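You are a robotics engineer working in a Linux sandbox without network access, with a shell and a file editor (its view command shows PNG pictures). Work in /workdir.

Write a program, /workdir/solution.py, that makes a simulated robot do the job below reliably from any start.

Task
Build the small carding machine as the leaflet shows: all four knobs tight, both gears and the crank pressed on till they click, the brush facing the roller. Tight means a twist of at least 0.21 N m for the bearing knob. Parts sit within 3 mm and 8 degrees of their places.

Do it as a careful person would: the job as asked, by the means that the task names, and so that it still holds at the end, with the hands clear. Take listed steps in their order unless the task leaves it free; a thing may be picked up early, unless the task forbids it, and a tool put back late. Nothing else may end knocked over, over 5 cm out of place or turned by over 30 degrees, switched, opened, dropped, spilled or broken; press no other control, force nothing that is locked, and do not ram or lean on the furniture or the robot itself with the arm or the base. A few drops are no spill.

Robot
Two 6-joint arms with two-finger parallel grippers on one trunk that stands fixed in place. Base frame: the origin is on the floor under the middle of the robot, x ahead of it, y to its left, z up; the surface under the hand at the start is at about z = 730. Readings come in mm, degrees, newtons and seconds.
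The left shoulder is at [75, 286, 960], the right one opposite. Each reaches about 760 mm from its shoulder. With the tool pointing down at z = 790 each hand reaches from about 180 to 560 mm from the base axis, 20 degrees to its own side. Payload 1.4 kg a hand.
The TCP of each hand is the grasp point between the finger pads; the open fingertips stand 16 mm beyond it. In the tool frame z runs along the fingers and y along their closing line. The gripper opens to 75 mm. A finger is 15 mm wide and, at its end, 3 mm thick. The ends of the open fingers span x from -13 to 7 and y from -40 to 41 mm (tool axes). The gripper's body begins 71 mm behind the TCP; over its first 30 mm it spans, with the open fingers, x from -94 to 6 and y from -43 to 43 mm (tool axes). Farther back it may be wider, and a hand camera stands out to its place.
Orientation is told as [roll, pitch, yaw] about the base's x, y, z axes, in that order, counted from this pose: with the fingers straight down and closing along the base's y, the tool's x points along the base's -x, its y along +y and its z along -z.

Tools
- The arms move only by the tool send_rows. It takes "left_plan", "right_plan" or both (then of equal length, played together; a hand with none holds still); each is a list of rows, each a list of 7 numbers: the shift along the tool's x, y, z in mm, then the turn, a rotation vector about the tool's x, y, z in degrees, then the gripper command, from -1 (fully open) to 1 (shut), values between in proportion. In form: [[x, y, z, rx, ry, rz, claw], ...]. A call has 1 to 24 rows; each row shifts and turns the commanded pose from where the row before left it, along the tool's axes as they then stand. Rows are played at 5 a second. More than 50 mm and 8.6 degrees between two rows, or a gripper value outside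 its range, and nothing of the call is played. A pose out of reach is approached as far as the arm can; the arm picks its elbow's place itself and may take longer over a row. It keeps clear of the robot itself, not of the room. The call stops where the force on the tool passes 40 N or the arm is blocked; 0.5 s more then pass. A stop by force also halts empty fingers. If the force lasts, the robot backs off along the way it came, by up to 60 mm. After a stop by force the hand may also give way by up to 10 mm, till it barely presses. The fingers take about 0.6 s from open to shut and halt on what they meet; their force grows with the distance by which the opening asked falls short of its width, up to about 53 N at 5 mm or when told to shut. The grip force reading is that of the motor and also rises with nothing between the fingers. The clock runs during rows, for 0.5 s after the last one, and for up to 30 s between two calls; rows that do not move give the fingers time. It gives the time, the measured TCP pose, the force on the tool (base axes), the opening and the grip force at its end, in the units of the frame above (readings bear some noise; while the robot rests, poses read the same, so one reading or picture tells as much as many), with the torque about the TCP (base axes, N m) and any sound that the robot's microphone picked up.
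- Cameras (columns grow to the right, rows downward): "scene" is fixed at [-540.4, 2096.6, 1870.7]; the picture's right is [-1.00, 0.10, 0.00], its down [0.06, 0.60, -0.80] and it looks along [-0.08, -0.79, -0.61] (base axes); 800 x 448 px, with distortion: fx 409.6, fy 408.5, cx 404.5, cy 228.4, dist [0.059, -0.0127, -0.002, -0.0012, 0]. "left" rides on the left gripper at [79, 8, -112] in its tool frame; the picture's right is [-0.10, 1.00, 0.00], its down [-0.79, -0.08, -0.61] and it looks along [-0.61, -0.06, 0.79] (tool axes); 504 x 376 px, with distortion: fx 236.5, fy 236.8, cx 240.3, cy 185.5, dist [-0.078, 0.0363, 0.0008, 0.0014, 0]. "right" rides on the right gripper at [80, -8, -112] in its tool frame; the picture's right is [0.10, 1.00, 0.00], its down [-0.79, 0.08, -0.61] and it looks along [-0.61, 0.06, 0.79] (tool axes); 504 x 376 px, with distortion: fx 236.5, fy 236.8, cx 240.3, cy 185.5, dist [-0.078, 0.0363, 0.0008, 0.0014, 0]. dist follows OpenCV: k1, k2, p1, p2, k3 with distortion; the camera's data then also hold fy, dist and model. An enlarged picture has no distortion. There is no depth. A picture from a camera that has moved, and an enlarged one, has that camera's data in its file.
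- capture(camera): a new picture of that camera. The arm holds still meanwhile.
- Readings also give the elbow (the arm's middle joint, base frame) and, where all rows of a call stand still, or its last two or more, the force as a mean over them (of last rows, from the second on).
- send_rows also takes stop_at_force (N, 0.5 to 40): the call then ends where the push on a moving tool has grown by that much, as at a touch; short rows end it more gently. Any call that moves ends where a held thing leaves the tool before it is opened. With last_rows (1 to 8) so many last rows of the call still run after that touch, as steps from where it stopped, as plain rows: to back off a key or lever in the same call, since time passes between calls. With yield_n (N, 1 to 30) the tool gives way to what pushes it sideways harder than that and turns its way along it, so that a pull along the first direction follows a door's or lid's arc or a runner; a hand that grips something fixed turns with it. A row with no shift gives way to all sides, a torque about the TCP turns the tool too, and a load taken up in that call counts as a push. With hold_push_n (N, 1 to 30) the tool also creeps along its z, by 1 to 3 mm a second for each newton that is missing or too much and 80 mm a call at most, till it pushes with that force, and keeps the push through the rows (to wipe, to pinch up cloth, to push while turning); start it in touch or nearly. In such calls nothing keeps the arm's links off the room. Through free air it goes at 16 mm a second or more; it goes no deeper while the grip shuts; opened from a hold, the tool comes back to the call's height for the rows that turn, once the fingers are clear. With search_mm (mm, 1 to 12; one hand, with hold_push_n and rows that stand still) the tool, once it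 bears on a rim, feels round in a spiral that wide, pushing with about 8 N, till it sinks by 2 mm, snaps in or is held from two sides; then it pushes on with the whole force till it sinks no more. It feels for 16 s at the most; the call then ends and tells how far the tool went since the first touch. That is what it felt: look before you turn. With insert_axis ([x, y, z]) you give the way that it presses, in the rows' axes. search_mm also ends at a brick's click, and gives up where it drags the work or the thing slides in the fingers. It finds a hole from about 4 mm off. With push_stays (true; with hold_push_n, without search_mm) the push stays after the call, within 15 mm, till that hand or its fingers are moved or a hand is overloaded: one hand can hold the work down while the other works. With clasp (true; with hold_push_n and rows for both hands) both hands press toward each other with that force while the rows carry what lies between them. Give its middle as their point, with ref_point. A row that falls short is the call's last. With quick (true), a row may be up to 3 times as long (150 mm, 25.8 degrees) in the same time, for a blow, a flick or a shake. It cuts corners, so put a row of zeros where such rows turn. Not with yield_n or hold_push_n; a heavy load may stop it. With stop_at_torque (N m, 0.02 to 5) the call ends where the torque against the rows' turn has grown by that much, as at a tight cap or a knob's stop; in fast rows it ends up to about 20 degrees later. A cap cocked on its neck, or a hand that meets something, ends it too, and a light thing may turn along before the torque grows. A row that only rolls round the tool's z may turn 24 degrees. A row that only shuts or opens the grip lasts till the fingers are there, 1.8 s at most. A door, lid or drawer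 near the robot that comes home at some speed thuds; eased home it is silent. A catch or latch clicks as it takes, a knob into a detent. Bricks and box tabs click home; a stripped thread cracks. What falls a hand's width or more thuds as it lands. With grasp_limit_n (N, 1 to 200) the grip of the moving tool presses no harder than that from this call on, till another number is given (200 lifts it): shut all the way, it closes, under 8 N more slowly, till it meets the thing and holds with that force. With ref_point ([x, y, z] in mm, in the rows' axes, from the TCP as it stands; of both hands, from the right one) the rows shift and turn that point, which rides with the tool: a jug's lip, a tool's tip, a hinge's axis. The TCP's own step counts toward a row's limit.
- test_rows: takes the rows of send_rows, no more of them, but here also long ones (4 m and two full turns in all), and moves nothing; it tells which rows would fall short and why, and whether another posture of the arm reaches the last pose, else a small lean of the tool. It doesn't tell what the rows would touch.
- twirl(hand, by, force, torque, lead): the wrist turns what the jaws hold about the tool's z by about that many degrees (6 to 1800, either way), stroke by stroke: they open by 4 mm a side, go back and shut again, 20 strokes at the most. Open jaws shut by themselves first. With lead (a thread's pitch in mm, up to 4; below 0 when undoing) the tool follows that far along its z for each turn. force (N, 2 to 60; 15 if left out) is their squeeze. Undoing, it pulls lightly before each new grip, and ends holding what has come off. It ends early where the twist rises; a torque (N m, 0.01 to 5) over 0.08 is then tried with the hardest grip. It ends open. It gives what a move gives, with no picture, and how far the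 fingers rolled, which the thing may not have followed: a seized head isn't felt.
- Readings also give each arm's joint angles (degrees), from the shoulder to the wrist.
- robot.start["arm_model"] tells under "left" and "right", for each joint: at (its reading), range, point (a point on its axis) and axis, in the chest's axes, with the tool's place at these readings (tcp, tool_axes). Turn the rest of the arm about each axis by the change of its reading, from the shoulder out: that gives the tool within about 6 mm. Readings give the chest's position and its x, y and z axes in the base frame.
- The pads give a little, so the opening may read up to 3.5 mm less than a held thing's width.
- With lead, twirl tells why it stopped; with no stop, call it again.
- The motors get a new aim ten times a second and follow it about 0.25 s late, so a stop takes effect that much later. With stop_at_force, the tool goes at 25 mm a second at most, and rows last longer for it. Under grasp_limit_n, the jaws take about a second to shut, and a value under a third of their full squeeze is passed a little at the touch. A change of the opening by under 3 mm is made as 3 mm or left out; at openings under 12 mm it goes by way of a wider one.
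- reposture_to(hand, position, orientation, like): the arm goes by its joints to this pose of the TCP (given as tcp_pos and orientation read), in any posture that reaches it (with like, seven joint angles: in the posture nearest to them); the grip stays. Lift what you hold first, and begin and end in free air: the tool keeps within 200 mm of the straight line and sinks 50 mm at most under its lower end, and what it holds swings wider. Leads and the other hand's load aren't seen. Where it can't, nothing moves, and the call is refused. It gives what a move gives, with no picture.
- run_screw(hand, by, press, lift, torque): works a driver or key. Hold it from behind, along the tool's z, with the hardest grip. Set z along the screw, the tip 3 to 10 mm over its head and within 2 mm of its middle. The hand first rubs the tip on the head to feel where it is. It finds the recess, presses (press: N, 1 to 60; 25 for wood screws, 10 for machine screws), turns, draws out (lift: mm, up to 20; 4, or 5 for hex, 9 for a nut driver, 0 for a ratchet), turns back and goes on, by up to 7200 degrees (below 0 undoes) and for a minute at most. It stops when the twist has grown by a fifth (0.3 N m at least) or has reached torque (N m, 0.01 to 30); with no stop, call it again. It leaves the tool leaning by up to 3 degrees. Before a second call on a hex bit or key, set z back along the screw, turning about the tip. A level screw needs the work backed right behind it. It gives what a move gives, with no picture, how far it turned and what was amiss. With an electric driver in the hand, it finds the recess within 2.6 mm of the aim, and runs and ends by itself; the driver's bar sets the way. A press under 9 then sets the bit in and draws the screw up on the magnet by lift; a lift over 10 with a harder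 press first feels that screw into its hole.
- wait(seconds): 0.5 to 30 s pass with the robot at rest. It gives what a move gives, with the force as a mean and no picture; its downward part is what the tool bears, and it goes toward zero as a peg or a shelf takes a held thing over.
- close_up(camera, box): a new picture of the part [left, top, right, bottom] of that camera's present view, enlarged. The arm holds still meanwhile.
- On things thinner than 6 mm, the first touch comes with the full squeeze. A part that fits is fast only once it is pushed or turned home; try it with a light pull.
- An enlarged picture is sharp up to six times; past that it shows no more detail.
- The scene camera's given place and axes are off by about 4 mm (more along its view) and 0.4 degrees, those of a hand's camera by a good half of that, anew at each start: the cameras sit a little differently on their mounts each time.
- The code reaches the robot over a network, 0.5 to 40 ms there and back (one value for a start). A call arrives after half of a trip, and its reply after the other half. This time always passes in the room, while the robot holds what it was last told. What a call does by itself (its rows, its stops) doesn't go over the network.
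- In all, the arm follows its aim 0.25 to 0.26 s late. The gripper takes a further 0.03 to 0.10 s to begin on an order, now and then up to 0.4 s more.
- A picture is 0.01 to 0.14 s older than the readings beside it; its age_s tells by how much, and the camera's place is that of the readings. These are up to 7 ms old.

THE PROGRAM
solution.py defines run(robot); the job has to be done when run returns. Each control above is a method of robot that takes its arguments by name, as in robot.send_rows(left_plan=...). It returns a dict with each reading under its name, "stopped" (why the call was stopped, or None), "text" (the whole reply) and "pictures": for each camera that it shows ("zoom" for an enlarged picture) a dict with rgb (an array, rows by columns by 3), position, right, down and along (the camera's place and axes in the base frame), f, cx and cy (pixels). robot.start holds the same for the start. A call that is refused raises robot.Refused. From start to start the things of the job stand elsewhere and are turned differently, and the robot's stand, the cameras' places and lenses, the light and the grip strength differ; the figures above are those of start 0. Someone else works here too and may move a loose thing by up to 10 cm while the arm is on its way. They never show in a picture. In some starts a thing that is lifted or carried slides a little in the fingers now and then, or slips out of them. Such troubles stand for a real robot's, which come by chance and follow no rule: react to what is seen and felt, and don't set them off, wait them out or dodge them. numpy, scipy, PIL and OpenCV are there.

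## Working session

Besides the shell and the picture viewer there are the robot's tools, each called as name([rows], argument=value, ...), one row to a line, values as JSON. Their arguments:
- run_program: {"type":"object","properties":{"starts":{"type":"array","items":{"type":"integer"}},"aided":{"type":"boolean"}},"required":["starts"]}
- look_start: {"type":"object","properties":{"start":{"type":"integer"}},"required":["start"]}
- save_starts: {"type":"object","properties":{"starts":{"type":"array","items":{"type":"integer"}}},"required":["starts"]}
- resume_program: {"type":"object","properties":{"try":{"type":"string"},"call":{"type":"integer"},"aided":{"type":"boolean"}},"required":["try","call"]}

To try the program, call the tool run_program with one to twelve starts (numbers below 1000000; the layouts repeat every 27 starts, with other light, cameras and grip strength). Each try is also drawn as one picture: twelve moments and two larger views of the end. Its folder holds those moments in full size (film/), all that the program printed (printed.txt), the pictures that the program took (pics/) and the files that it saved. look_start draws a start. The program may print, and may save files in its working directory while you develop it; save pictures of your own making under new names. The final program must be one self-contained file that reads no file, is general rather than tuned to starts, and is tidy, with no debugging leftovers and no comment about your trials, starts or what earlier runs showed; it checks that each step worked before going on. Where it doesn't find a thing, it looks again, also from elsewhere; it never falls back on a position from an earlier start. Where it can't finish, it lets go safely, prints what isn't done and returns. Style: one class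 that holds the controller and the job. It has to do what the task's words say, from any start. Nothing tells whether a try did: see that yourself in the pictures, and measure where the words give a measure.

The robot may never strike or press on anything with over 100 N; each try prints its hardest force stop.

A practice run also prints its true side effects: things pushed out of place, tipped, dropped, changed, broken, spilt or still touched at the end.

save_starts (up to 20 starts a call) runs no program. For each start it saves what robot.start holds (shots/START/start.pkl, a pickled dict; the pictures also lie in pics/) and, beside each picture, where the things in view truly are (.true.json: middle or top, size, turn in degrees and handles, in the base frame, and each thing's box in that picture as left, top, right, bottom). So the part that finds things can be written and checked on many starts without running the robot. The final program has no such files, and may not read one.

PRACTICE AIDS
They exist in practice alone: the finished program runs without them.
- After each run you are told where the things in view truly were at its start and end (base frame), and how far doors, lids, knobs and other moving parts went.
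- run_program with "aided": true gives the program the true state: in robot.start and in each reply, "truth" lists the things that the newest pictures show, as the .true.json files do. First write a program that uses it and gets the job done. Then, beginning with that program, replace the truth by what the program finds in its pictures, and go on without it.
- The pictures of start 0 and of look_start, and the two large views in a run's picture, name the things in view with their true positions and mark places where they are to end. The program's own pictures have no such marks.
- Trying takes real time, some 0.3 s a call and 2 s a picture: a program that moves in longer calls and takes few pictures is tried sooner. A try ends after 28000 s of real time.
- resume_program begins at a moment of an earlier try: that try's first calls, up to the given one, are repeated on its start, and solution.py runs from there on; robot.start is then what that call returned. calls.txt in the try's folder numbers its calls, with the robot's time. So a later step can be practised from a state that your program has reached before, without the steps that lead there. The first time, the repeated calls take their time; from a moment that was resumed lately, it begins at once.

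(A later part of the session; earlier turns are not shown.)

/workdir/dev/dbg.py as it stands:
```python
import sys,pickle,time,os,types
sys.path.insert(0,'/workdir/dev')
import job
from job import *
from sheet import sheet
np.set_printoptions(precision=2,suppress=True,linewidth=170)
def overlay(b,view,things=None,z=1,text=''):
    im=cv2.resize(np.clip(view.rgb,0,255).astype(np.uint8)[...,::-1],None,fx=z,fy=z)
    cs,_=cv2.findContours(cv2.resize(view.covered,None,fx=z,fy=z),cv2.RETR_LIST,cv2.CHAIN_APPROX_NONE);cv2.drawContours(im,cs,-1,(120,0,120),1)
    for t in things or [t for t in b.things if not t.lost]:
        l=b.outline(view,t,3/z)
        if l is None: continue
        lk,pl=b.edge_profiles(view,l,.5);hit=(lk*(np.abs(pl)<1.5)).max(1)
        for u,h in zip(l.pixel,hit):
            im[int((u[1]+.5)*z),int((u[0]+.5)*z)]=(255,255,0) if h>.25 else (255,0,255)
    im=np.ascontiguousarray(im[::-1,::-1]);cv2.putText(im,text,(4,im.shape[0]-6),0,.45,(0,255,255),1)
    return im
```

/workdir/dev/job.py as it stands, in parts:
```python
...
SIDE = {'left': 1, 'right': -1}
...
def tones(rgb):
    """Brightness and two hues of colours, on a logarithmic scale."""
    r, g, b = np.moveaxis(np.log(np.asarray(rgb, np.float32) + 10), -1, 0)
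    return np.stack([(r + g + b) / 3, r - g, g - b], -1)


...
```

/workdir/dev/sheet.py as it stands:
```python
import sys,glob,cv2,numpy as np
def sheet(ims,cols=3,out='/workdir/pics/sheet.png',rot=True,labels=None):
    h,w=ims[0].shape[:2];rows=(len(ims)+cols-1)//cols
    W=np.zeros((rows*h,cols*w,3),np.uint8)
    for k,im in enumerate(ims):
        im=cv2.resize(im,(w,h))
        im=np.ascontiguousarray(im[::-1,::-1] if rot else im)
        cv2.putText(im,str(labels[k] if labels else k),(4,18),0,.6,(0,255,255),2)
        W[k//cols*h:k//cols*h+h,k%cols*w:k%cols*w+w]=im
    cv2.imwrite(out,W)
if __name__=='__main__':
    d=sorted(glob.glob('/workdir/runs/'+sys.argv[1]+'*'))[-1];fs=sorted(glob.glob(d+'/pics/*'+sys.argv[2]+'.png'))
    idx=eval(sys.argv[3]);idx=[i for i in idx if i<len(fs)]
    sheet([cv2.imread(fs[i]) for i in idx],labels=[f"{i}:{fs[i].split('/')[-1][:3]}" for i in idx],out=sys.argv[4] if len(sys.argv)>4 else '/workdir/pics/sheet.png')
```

View /workdir/runs/014_start22/s0.png

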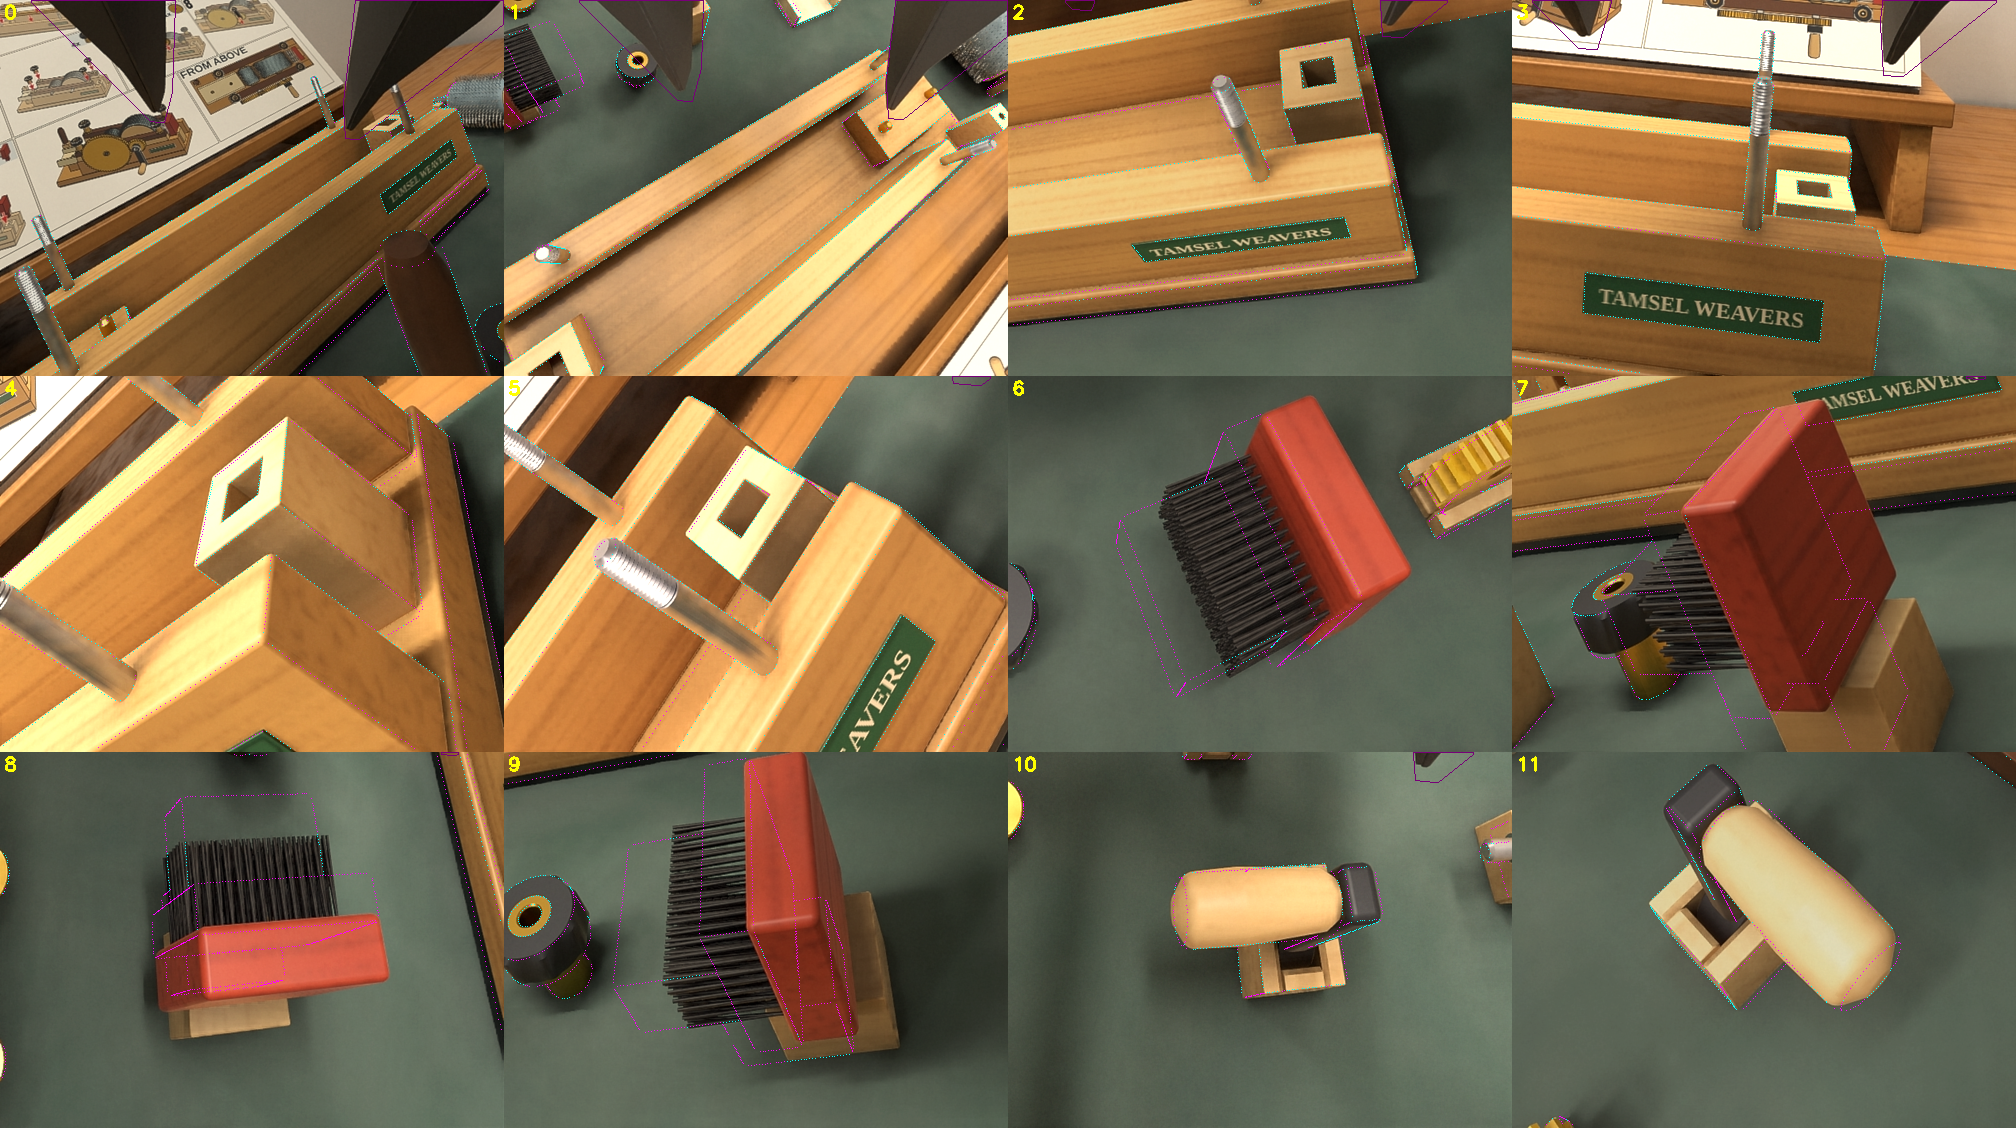

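View /workdir/pics/leaf.png

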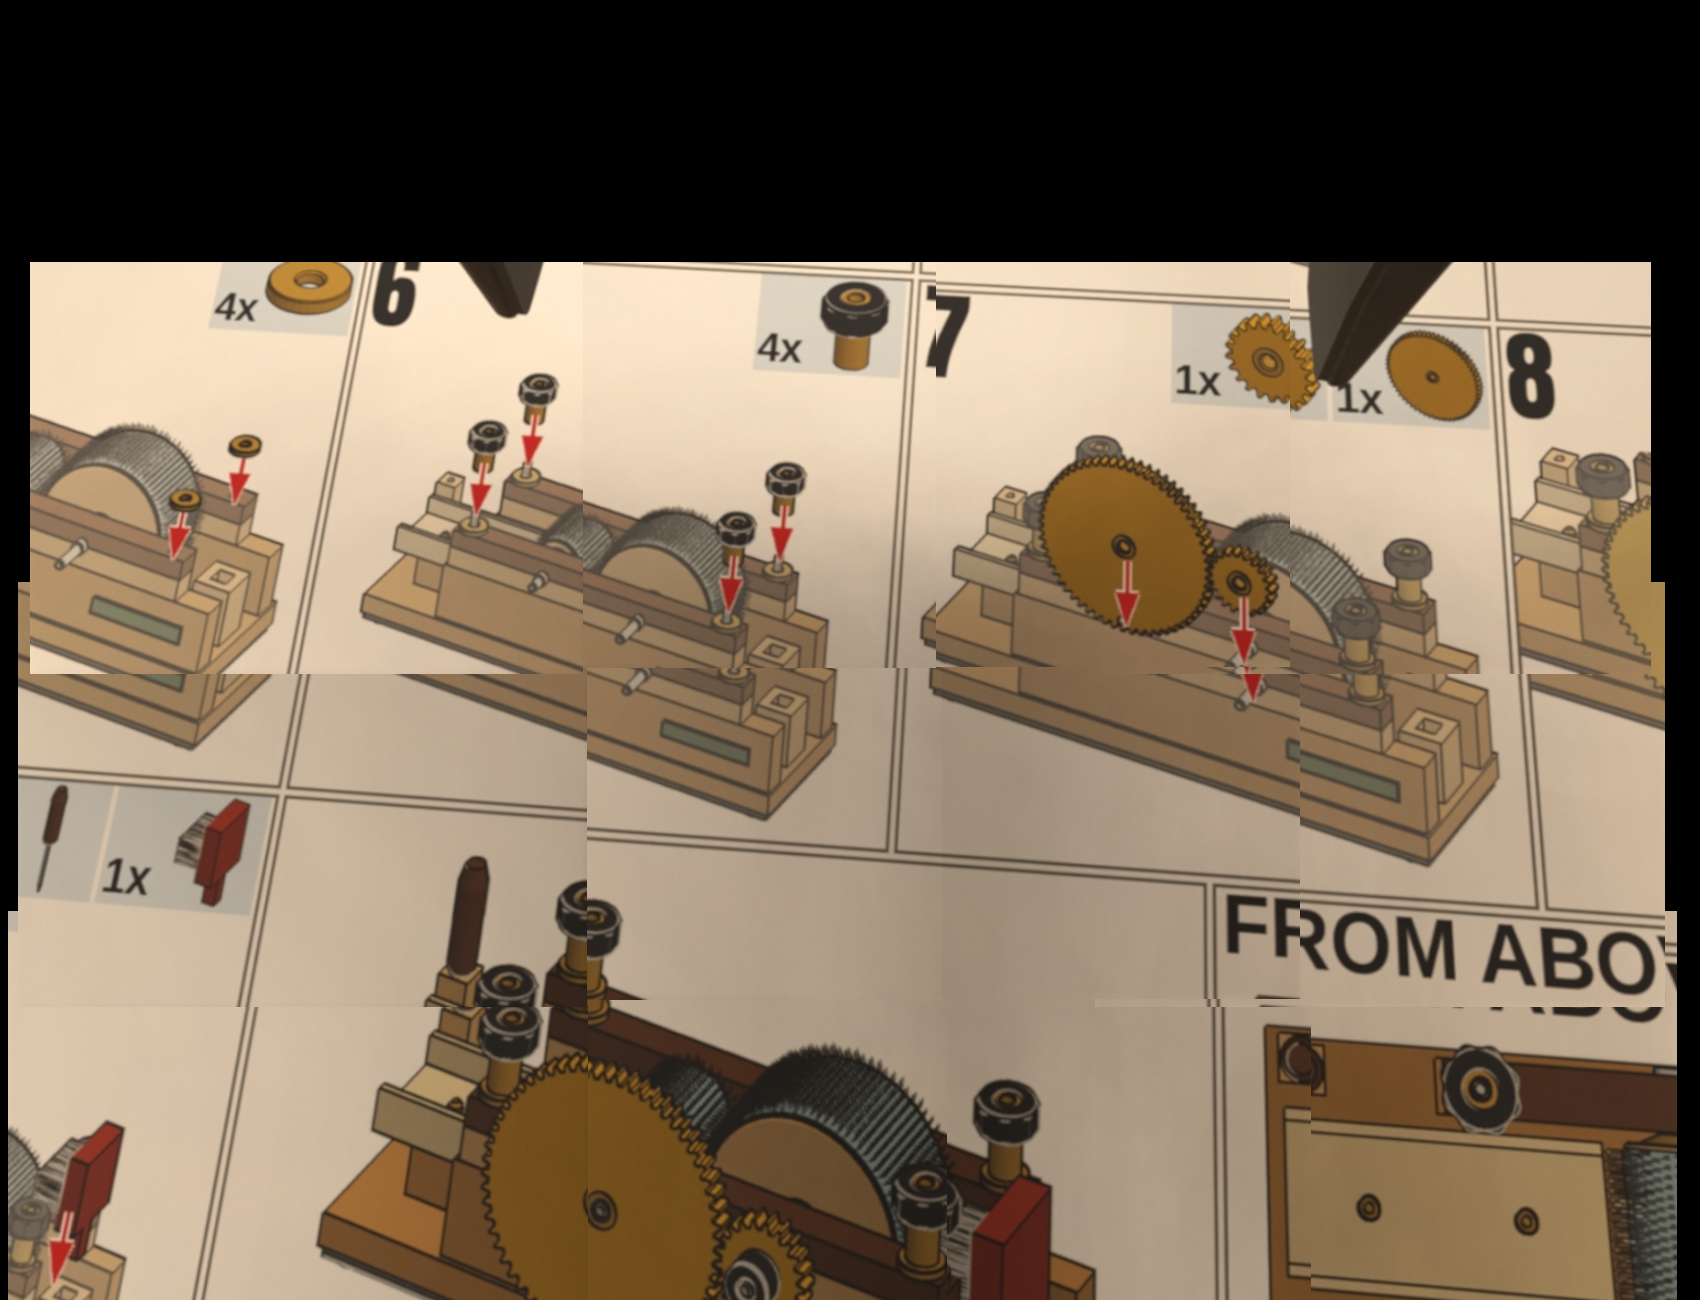

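```bash
cd /workdir/dev; cat > c2.py <<'E'
from dbg import *
for s in range(27):
    st=pickle.load(open(f'/workdir/shots/{s}/start.pkl','rb'));o=''
    for h in SIDE:
        rgb=st['pictures'][h]['rgb'].astype(np.float32);t=tones(rgb)
        m=(t[...,1]<0.0)&(t[...,2]>-0.0)&(t[...,0]>4.0)&(t[...,0]<5.1)&(t[...,2]-t[...,1]>.12)
        w=(t[...,1]>0.22)&(t[...,2]>0.35)&(t[...,0]>4.5)
        o+=f' | {np.median(rgb[m],0)} {m.mean():.2f} {np.median(t[m],0)} wood {np.median(t[w],0)} {w.mean():.2f}'
    print(s,st['left_tcp_pos'],st['right_tcp_pos'],o)
ims=[pickle.load(open(f'/workdir/shots/{s}/start.pkl','rb'))['pictures'][h]['rgb'][...,::-1] for s in (1,2,4,5,7,11,18,19) for h in SIDE]
sheet(ims,4)
E
python3 c2.py
```

```text
0 [265.0, 64.5, 1005.8] [322.6, -224.7, 1012.0]  | [ 90. 101.  88.] 0.11 [ 4.63 -0.11  0.12] wood [4.85 0.34 0.51] 0.17 | [ 95. 105.  92.] 0.15 [ 4.67 -0.09  0.13] wood [4.78 0.36 0.51] 0.21
1 [293.7, 158.0, 976.1] [264.6, -67.6, 975.5]  | [ 89. 102.  87.] 0.29 [ 4.63 -0.12  0.14] wood [4.9  0.31 0.54] 0.19 | [100. 104.  88.] 0.23 [ 4.67 -0.04  0.15] wood [4.95 0.39 0.53] 0.22
2 [285.3, 429.3, 1007.4] [339.9, -199.4, 975.7]  | [ 97. 108.  92.] 0.08 [ 4.69 -0.09  0.15] wood [4.93 0.34 0.54] 0.16 | [102. 109.  90.] 0.17 [ 4.7  -0.06  0.18] wood [4.83 0.38 0.55] 0.23
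3 [308.4, 125.2, 976.2] [304.1, -136.4, 975.7]  | [ 89. 100.  85.] 0.30 [ 4.62 -0.1   0.15] wood [4.88 0.34 0.55] 0.21 | [81. 87. 72.] 0.30 [ 4.49 -0.06  0.17] wood [4.78 0.37 0.55] 0.16
4 [264.9, 62.9, 976.3] [298.7, -256.8, 1031.4]  | [86. 92. 74.] 0.24 [ 4.54 -0.06  0.19] wood [4.87 0.36 0.57] 0.23 | [91. 96. 79.] 0.23 [ 4.59 -0.05  0.18] wood [4.77 0.41 0.57] 0.22
5 [363.4, 208.8, 975.6] [282.8, -431.2, 973.2]  | [118. 129. 109.] 0.23 [ 4.86 -0.07  0.16] wood [5.09 0.35 0.56] 0.23 | [120. 124. 101.] 0.07 [ 4.83 -0.03  0.19] wood [4.95 0.42 0.57] 0.20
6 [320.5, 231.7, 975.9] [264.8, -66.3, 975.9]  | [ 90. 106.  92.] 0.26 [ 4.66 -0.15  0.12] wood [4.95 0.29 0.52] 0.19 | [ 93. 101.  87.] 0.19 [ 4.64 -0.07  0.13] wood [4.87 0.37 0.52] 0.19
7 [312.2, 111.5, 975.2] [300.5, -142.8, 999.1]  | [85. 99. 85.] 0.30 [ 4.6  -0.13  0.14] wood [4.92 0.3  0.54] 0.15 | [88. 99. 85.] 0.30 [ 4.61 -0.11  0.14] wood [4.84 0.34 0.54] 0.17
8 [279.6, 436.8, 974.9] [328.5, -218.6, 975.7]  | [101. 113.  95.] 0.06 [ 4.72 -0.1   0.16] wood [4.98 0.34 0.55] 0.15 | [ 96. 104.  83.] 0.15 [ 4.64 -0.08  0.2 ] wood [4.77 0.37 0.59] 0.21
9 [301.6, 143.3, 976.1] [316.7, -106.9, 975.5]  | [100. 105.  90.] 0.26 [ 4.68 -0.05  0.14] wood [4.94 0.39 0.53] 0.21 | [89. 99. 88.] 0.31 [ 4.63 -0.1   0.11] wood [4.88 0.35 0.5 ] 0.16
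10 [267.1, 55.2, 976.4] [331.9, -212.1, 975.7]  | [100. 111.  93.] 0.26 [ 4.71 -0.09  0.16] wood [5.01 0.32 0.54] 0.20 | [92. 99. 83.] 0.29 [ 4.62 -0.06  0.16] wood [4.84 0.38 0.56] 0.16
11 [270.0, 40.8, 976.4] [308.0, -246.5, 976.2]  | [ 89. 102.  88.] 0.24 [ 4.64 -0.12  0.13] wood [4.96 0.31 0.52] 0.22 | [85. 98. 87.] 0.28 [ 4.6  -0.14  0.11] wood [4.78 0.32 0.5 ] 0.20
12 [295.8, 154.3, 976.3] [264.0, -72.9, 977.3]  | [105. 116. 101.] 0.22 [ 4.76 -0.09  0.13] wood [5.03 0.32 0.52] 0.20 | [ 99. 109.  95.] 0.17 [ 4.71 -0.09  0.13] wood [4.93 0.35 0.52] 0.19
13 [274.3, 190.3, 1023.0] [277.8, -441.8, 974.6]  | [85. 88. 71.] 0.11 [ 4.51 -0.03  0.19] wood [4.86 0.4  0.57] 0.21 | [102. 107.  86.] 0.07 [ 4.68 -0.04  0.19] wood [4.87 0.4  0.57] 0.19
14 [337.4, 314.0, 975.4] [301.8, -396.5, 974.5]  | [80. 86. 70.] 0.21 [ 4.48 -0.06  0.18] wood [4.85 0.38 0.57] 0.25 | [81. 90. 76.] 0.11 [ 4.52 -0.09  0.15] wood [4.72 0.36 0.53] 0.23
15 [271.7, 35.5, 976.4] [341.5, -366.9, 975.6]  | [112. 122. 100.] 0.19 [ 4.8  -0.08  0.17] wood [5.05 0.31 0.54] 0.25 | [114. 122. 101.] 0.20 [ 4.8  -0.07  0.18] wood [4.85 0.38 0.57] 0.24
16 [265.0, 67.5, 976.0] [303.2, -251.6, 1013.8]  | [90. 96. 77.] 0.23 [ 4.58 -0.05  0.2 ] wood [4.91 0.37 0.58] 0.25 | [ 94. 103.  83.] 0.24 [ 4.64 -0.07  0.18] wood [4.82 0.38 0.58] 0.23
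17 [317.0, 236.1, 975.9] [289.3, -422.9, 1015.7]  | [104. 109.  93.] 0.22 [ 4.72 -0.04  0.15] wood [4.96 0.36 0.53] 0.24 | [109. 121. 111.] 0.09 [ 4.82 -0.09  0.08] wood [4.99 0.36 0.47] 0.17
18 [301.1, 141.9, 976.1] [267.1, -453.0, 1005.9]  | [115. 127. 105.] 0.10 [ 4.83 -0.1   0.18] wood [4.99 0.34 0.55] 0.20 | [106. 121. 103.] 0.05 [ 4.79 -0.12  0.15] wood [4.93 0.32 0.54] 0.13
19 [292.7, 341.1, 1020.0] [272.0, -27.2, 975.2]  | [ 99. 111.  95.] 0.14 [ 4.71 -0.09  0.13] wood [5.07 0.34 0.52] 0.25 | [102. 113.  95.] 0.15 [ 4.73 -0.09  0.15] wood [4.92 0.35 0.53] 0.19
20 [270.0, 451.3, 1027.8] [341.7, -197.7, 975.6]  | [80. 89. 74.] 0.07 [ 4.51 -0.09  0.15] wood [4.8  0.35 0.54] 0.14 | [ 93. 106.  92.] 0.17 [ 4.67 -0.12  0.13] wood [4.83 0.34 0.51] 0.21
21 [361.6, 221.6, 975.9] [319.1, -94.7, 975.2]  | [83. 90. 75.] 0.27 [ 4.53 -0.07  0.16] wood [4.85 0.37 0.55] 0.21 | [80. 86. 71.] 0.23 [ 4.48 -0.07  0.17] wood [4.75 0.37 0.55] 0.25
22 [317.1, 104.8, 976.5] [310.9, -119.5, 975.7]  | [75. 84. 76.] 0.30 [ 4.48 -0.1   0.09] wood [4.8  0.34 0.49] 0.15 | [82. 94. 87.] 0.30 [ 4.58 -0.12  0.07] wood [4.84 0.32 0.47] 0.13
23 [266.6, 61.0, 976.3] [340.1, -201.4, 975.7]  | [82. 88. 73.] 0.25 [ 4.51 -0.06  0.16] wood [4.84 0.37 0.55] 0.22 | [85. 92. 76.] 0.29 [ 4.54 -0.06  0.16] wood [4.79 0.39 0.56] 0.19
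24 [273.0, 445.5, 974.7] [300.4, -142.9, 1017.0]  | [103. 113.  94.] 0.08 [ 4.73 -0.08  0.17] wood [4.99 0.34 0.54] 0.19 | [101. 111.  91.] 0.16 [ 4.71 -0.08  0.18] wood [4.88 0.35 0.56] 0.23
25 [307.5, 125.4, 976.0] [307.7, -127.4, 975.9]  | [86. 99. 85.] 0.31 [ 4.6  -0.13  0.14] wood [4.89 0.32 0.55] 0.17 | [77. 85. 74.] 0.28 [ 4.48 -0.1   0.13] wood [4.72 0.36 0.53] 0.18
26 [314.1, 297.3, 976.2] [302.8, -390.5, 973.6]  | [87. 94. 75.] 0.28 [ 4.55 -0.07  0.2 ] wood [4.9  0.36 0.6 ] 0.19 | [ 92. 100.  75.] 0.14 [ 4.59 -0.09  0.26] wood [4.8  0.36 0.62] 0.24
```

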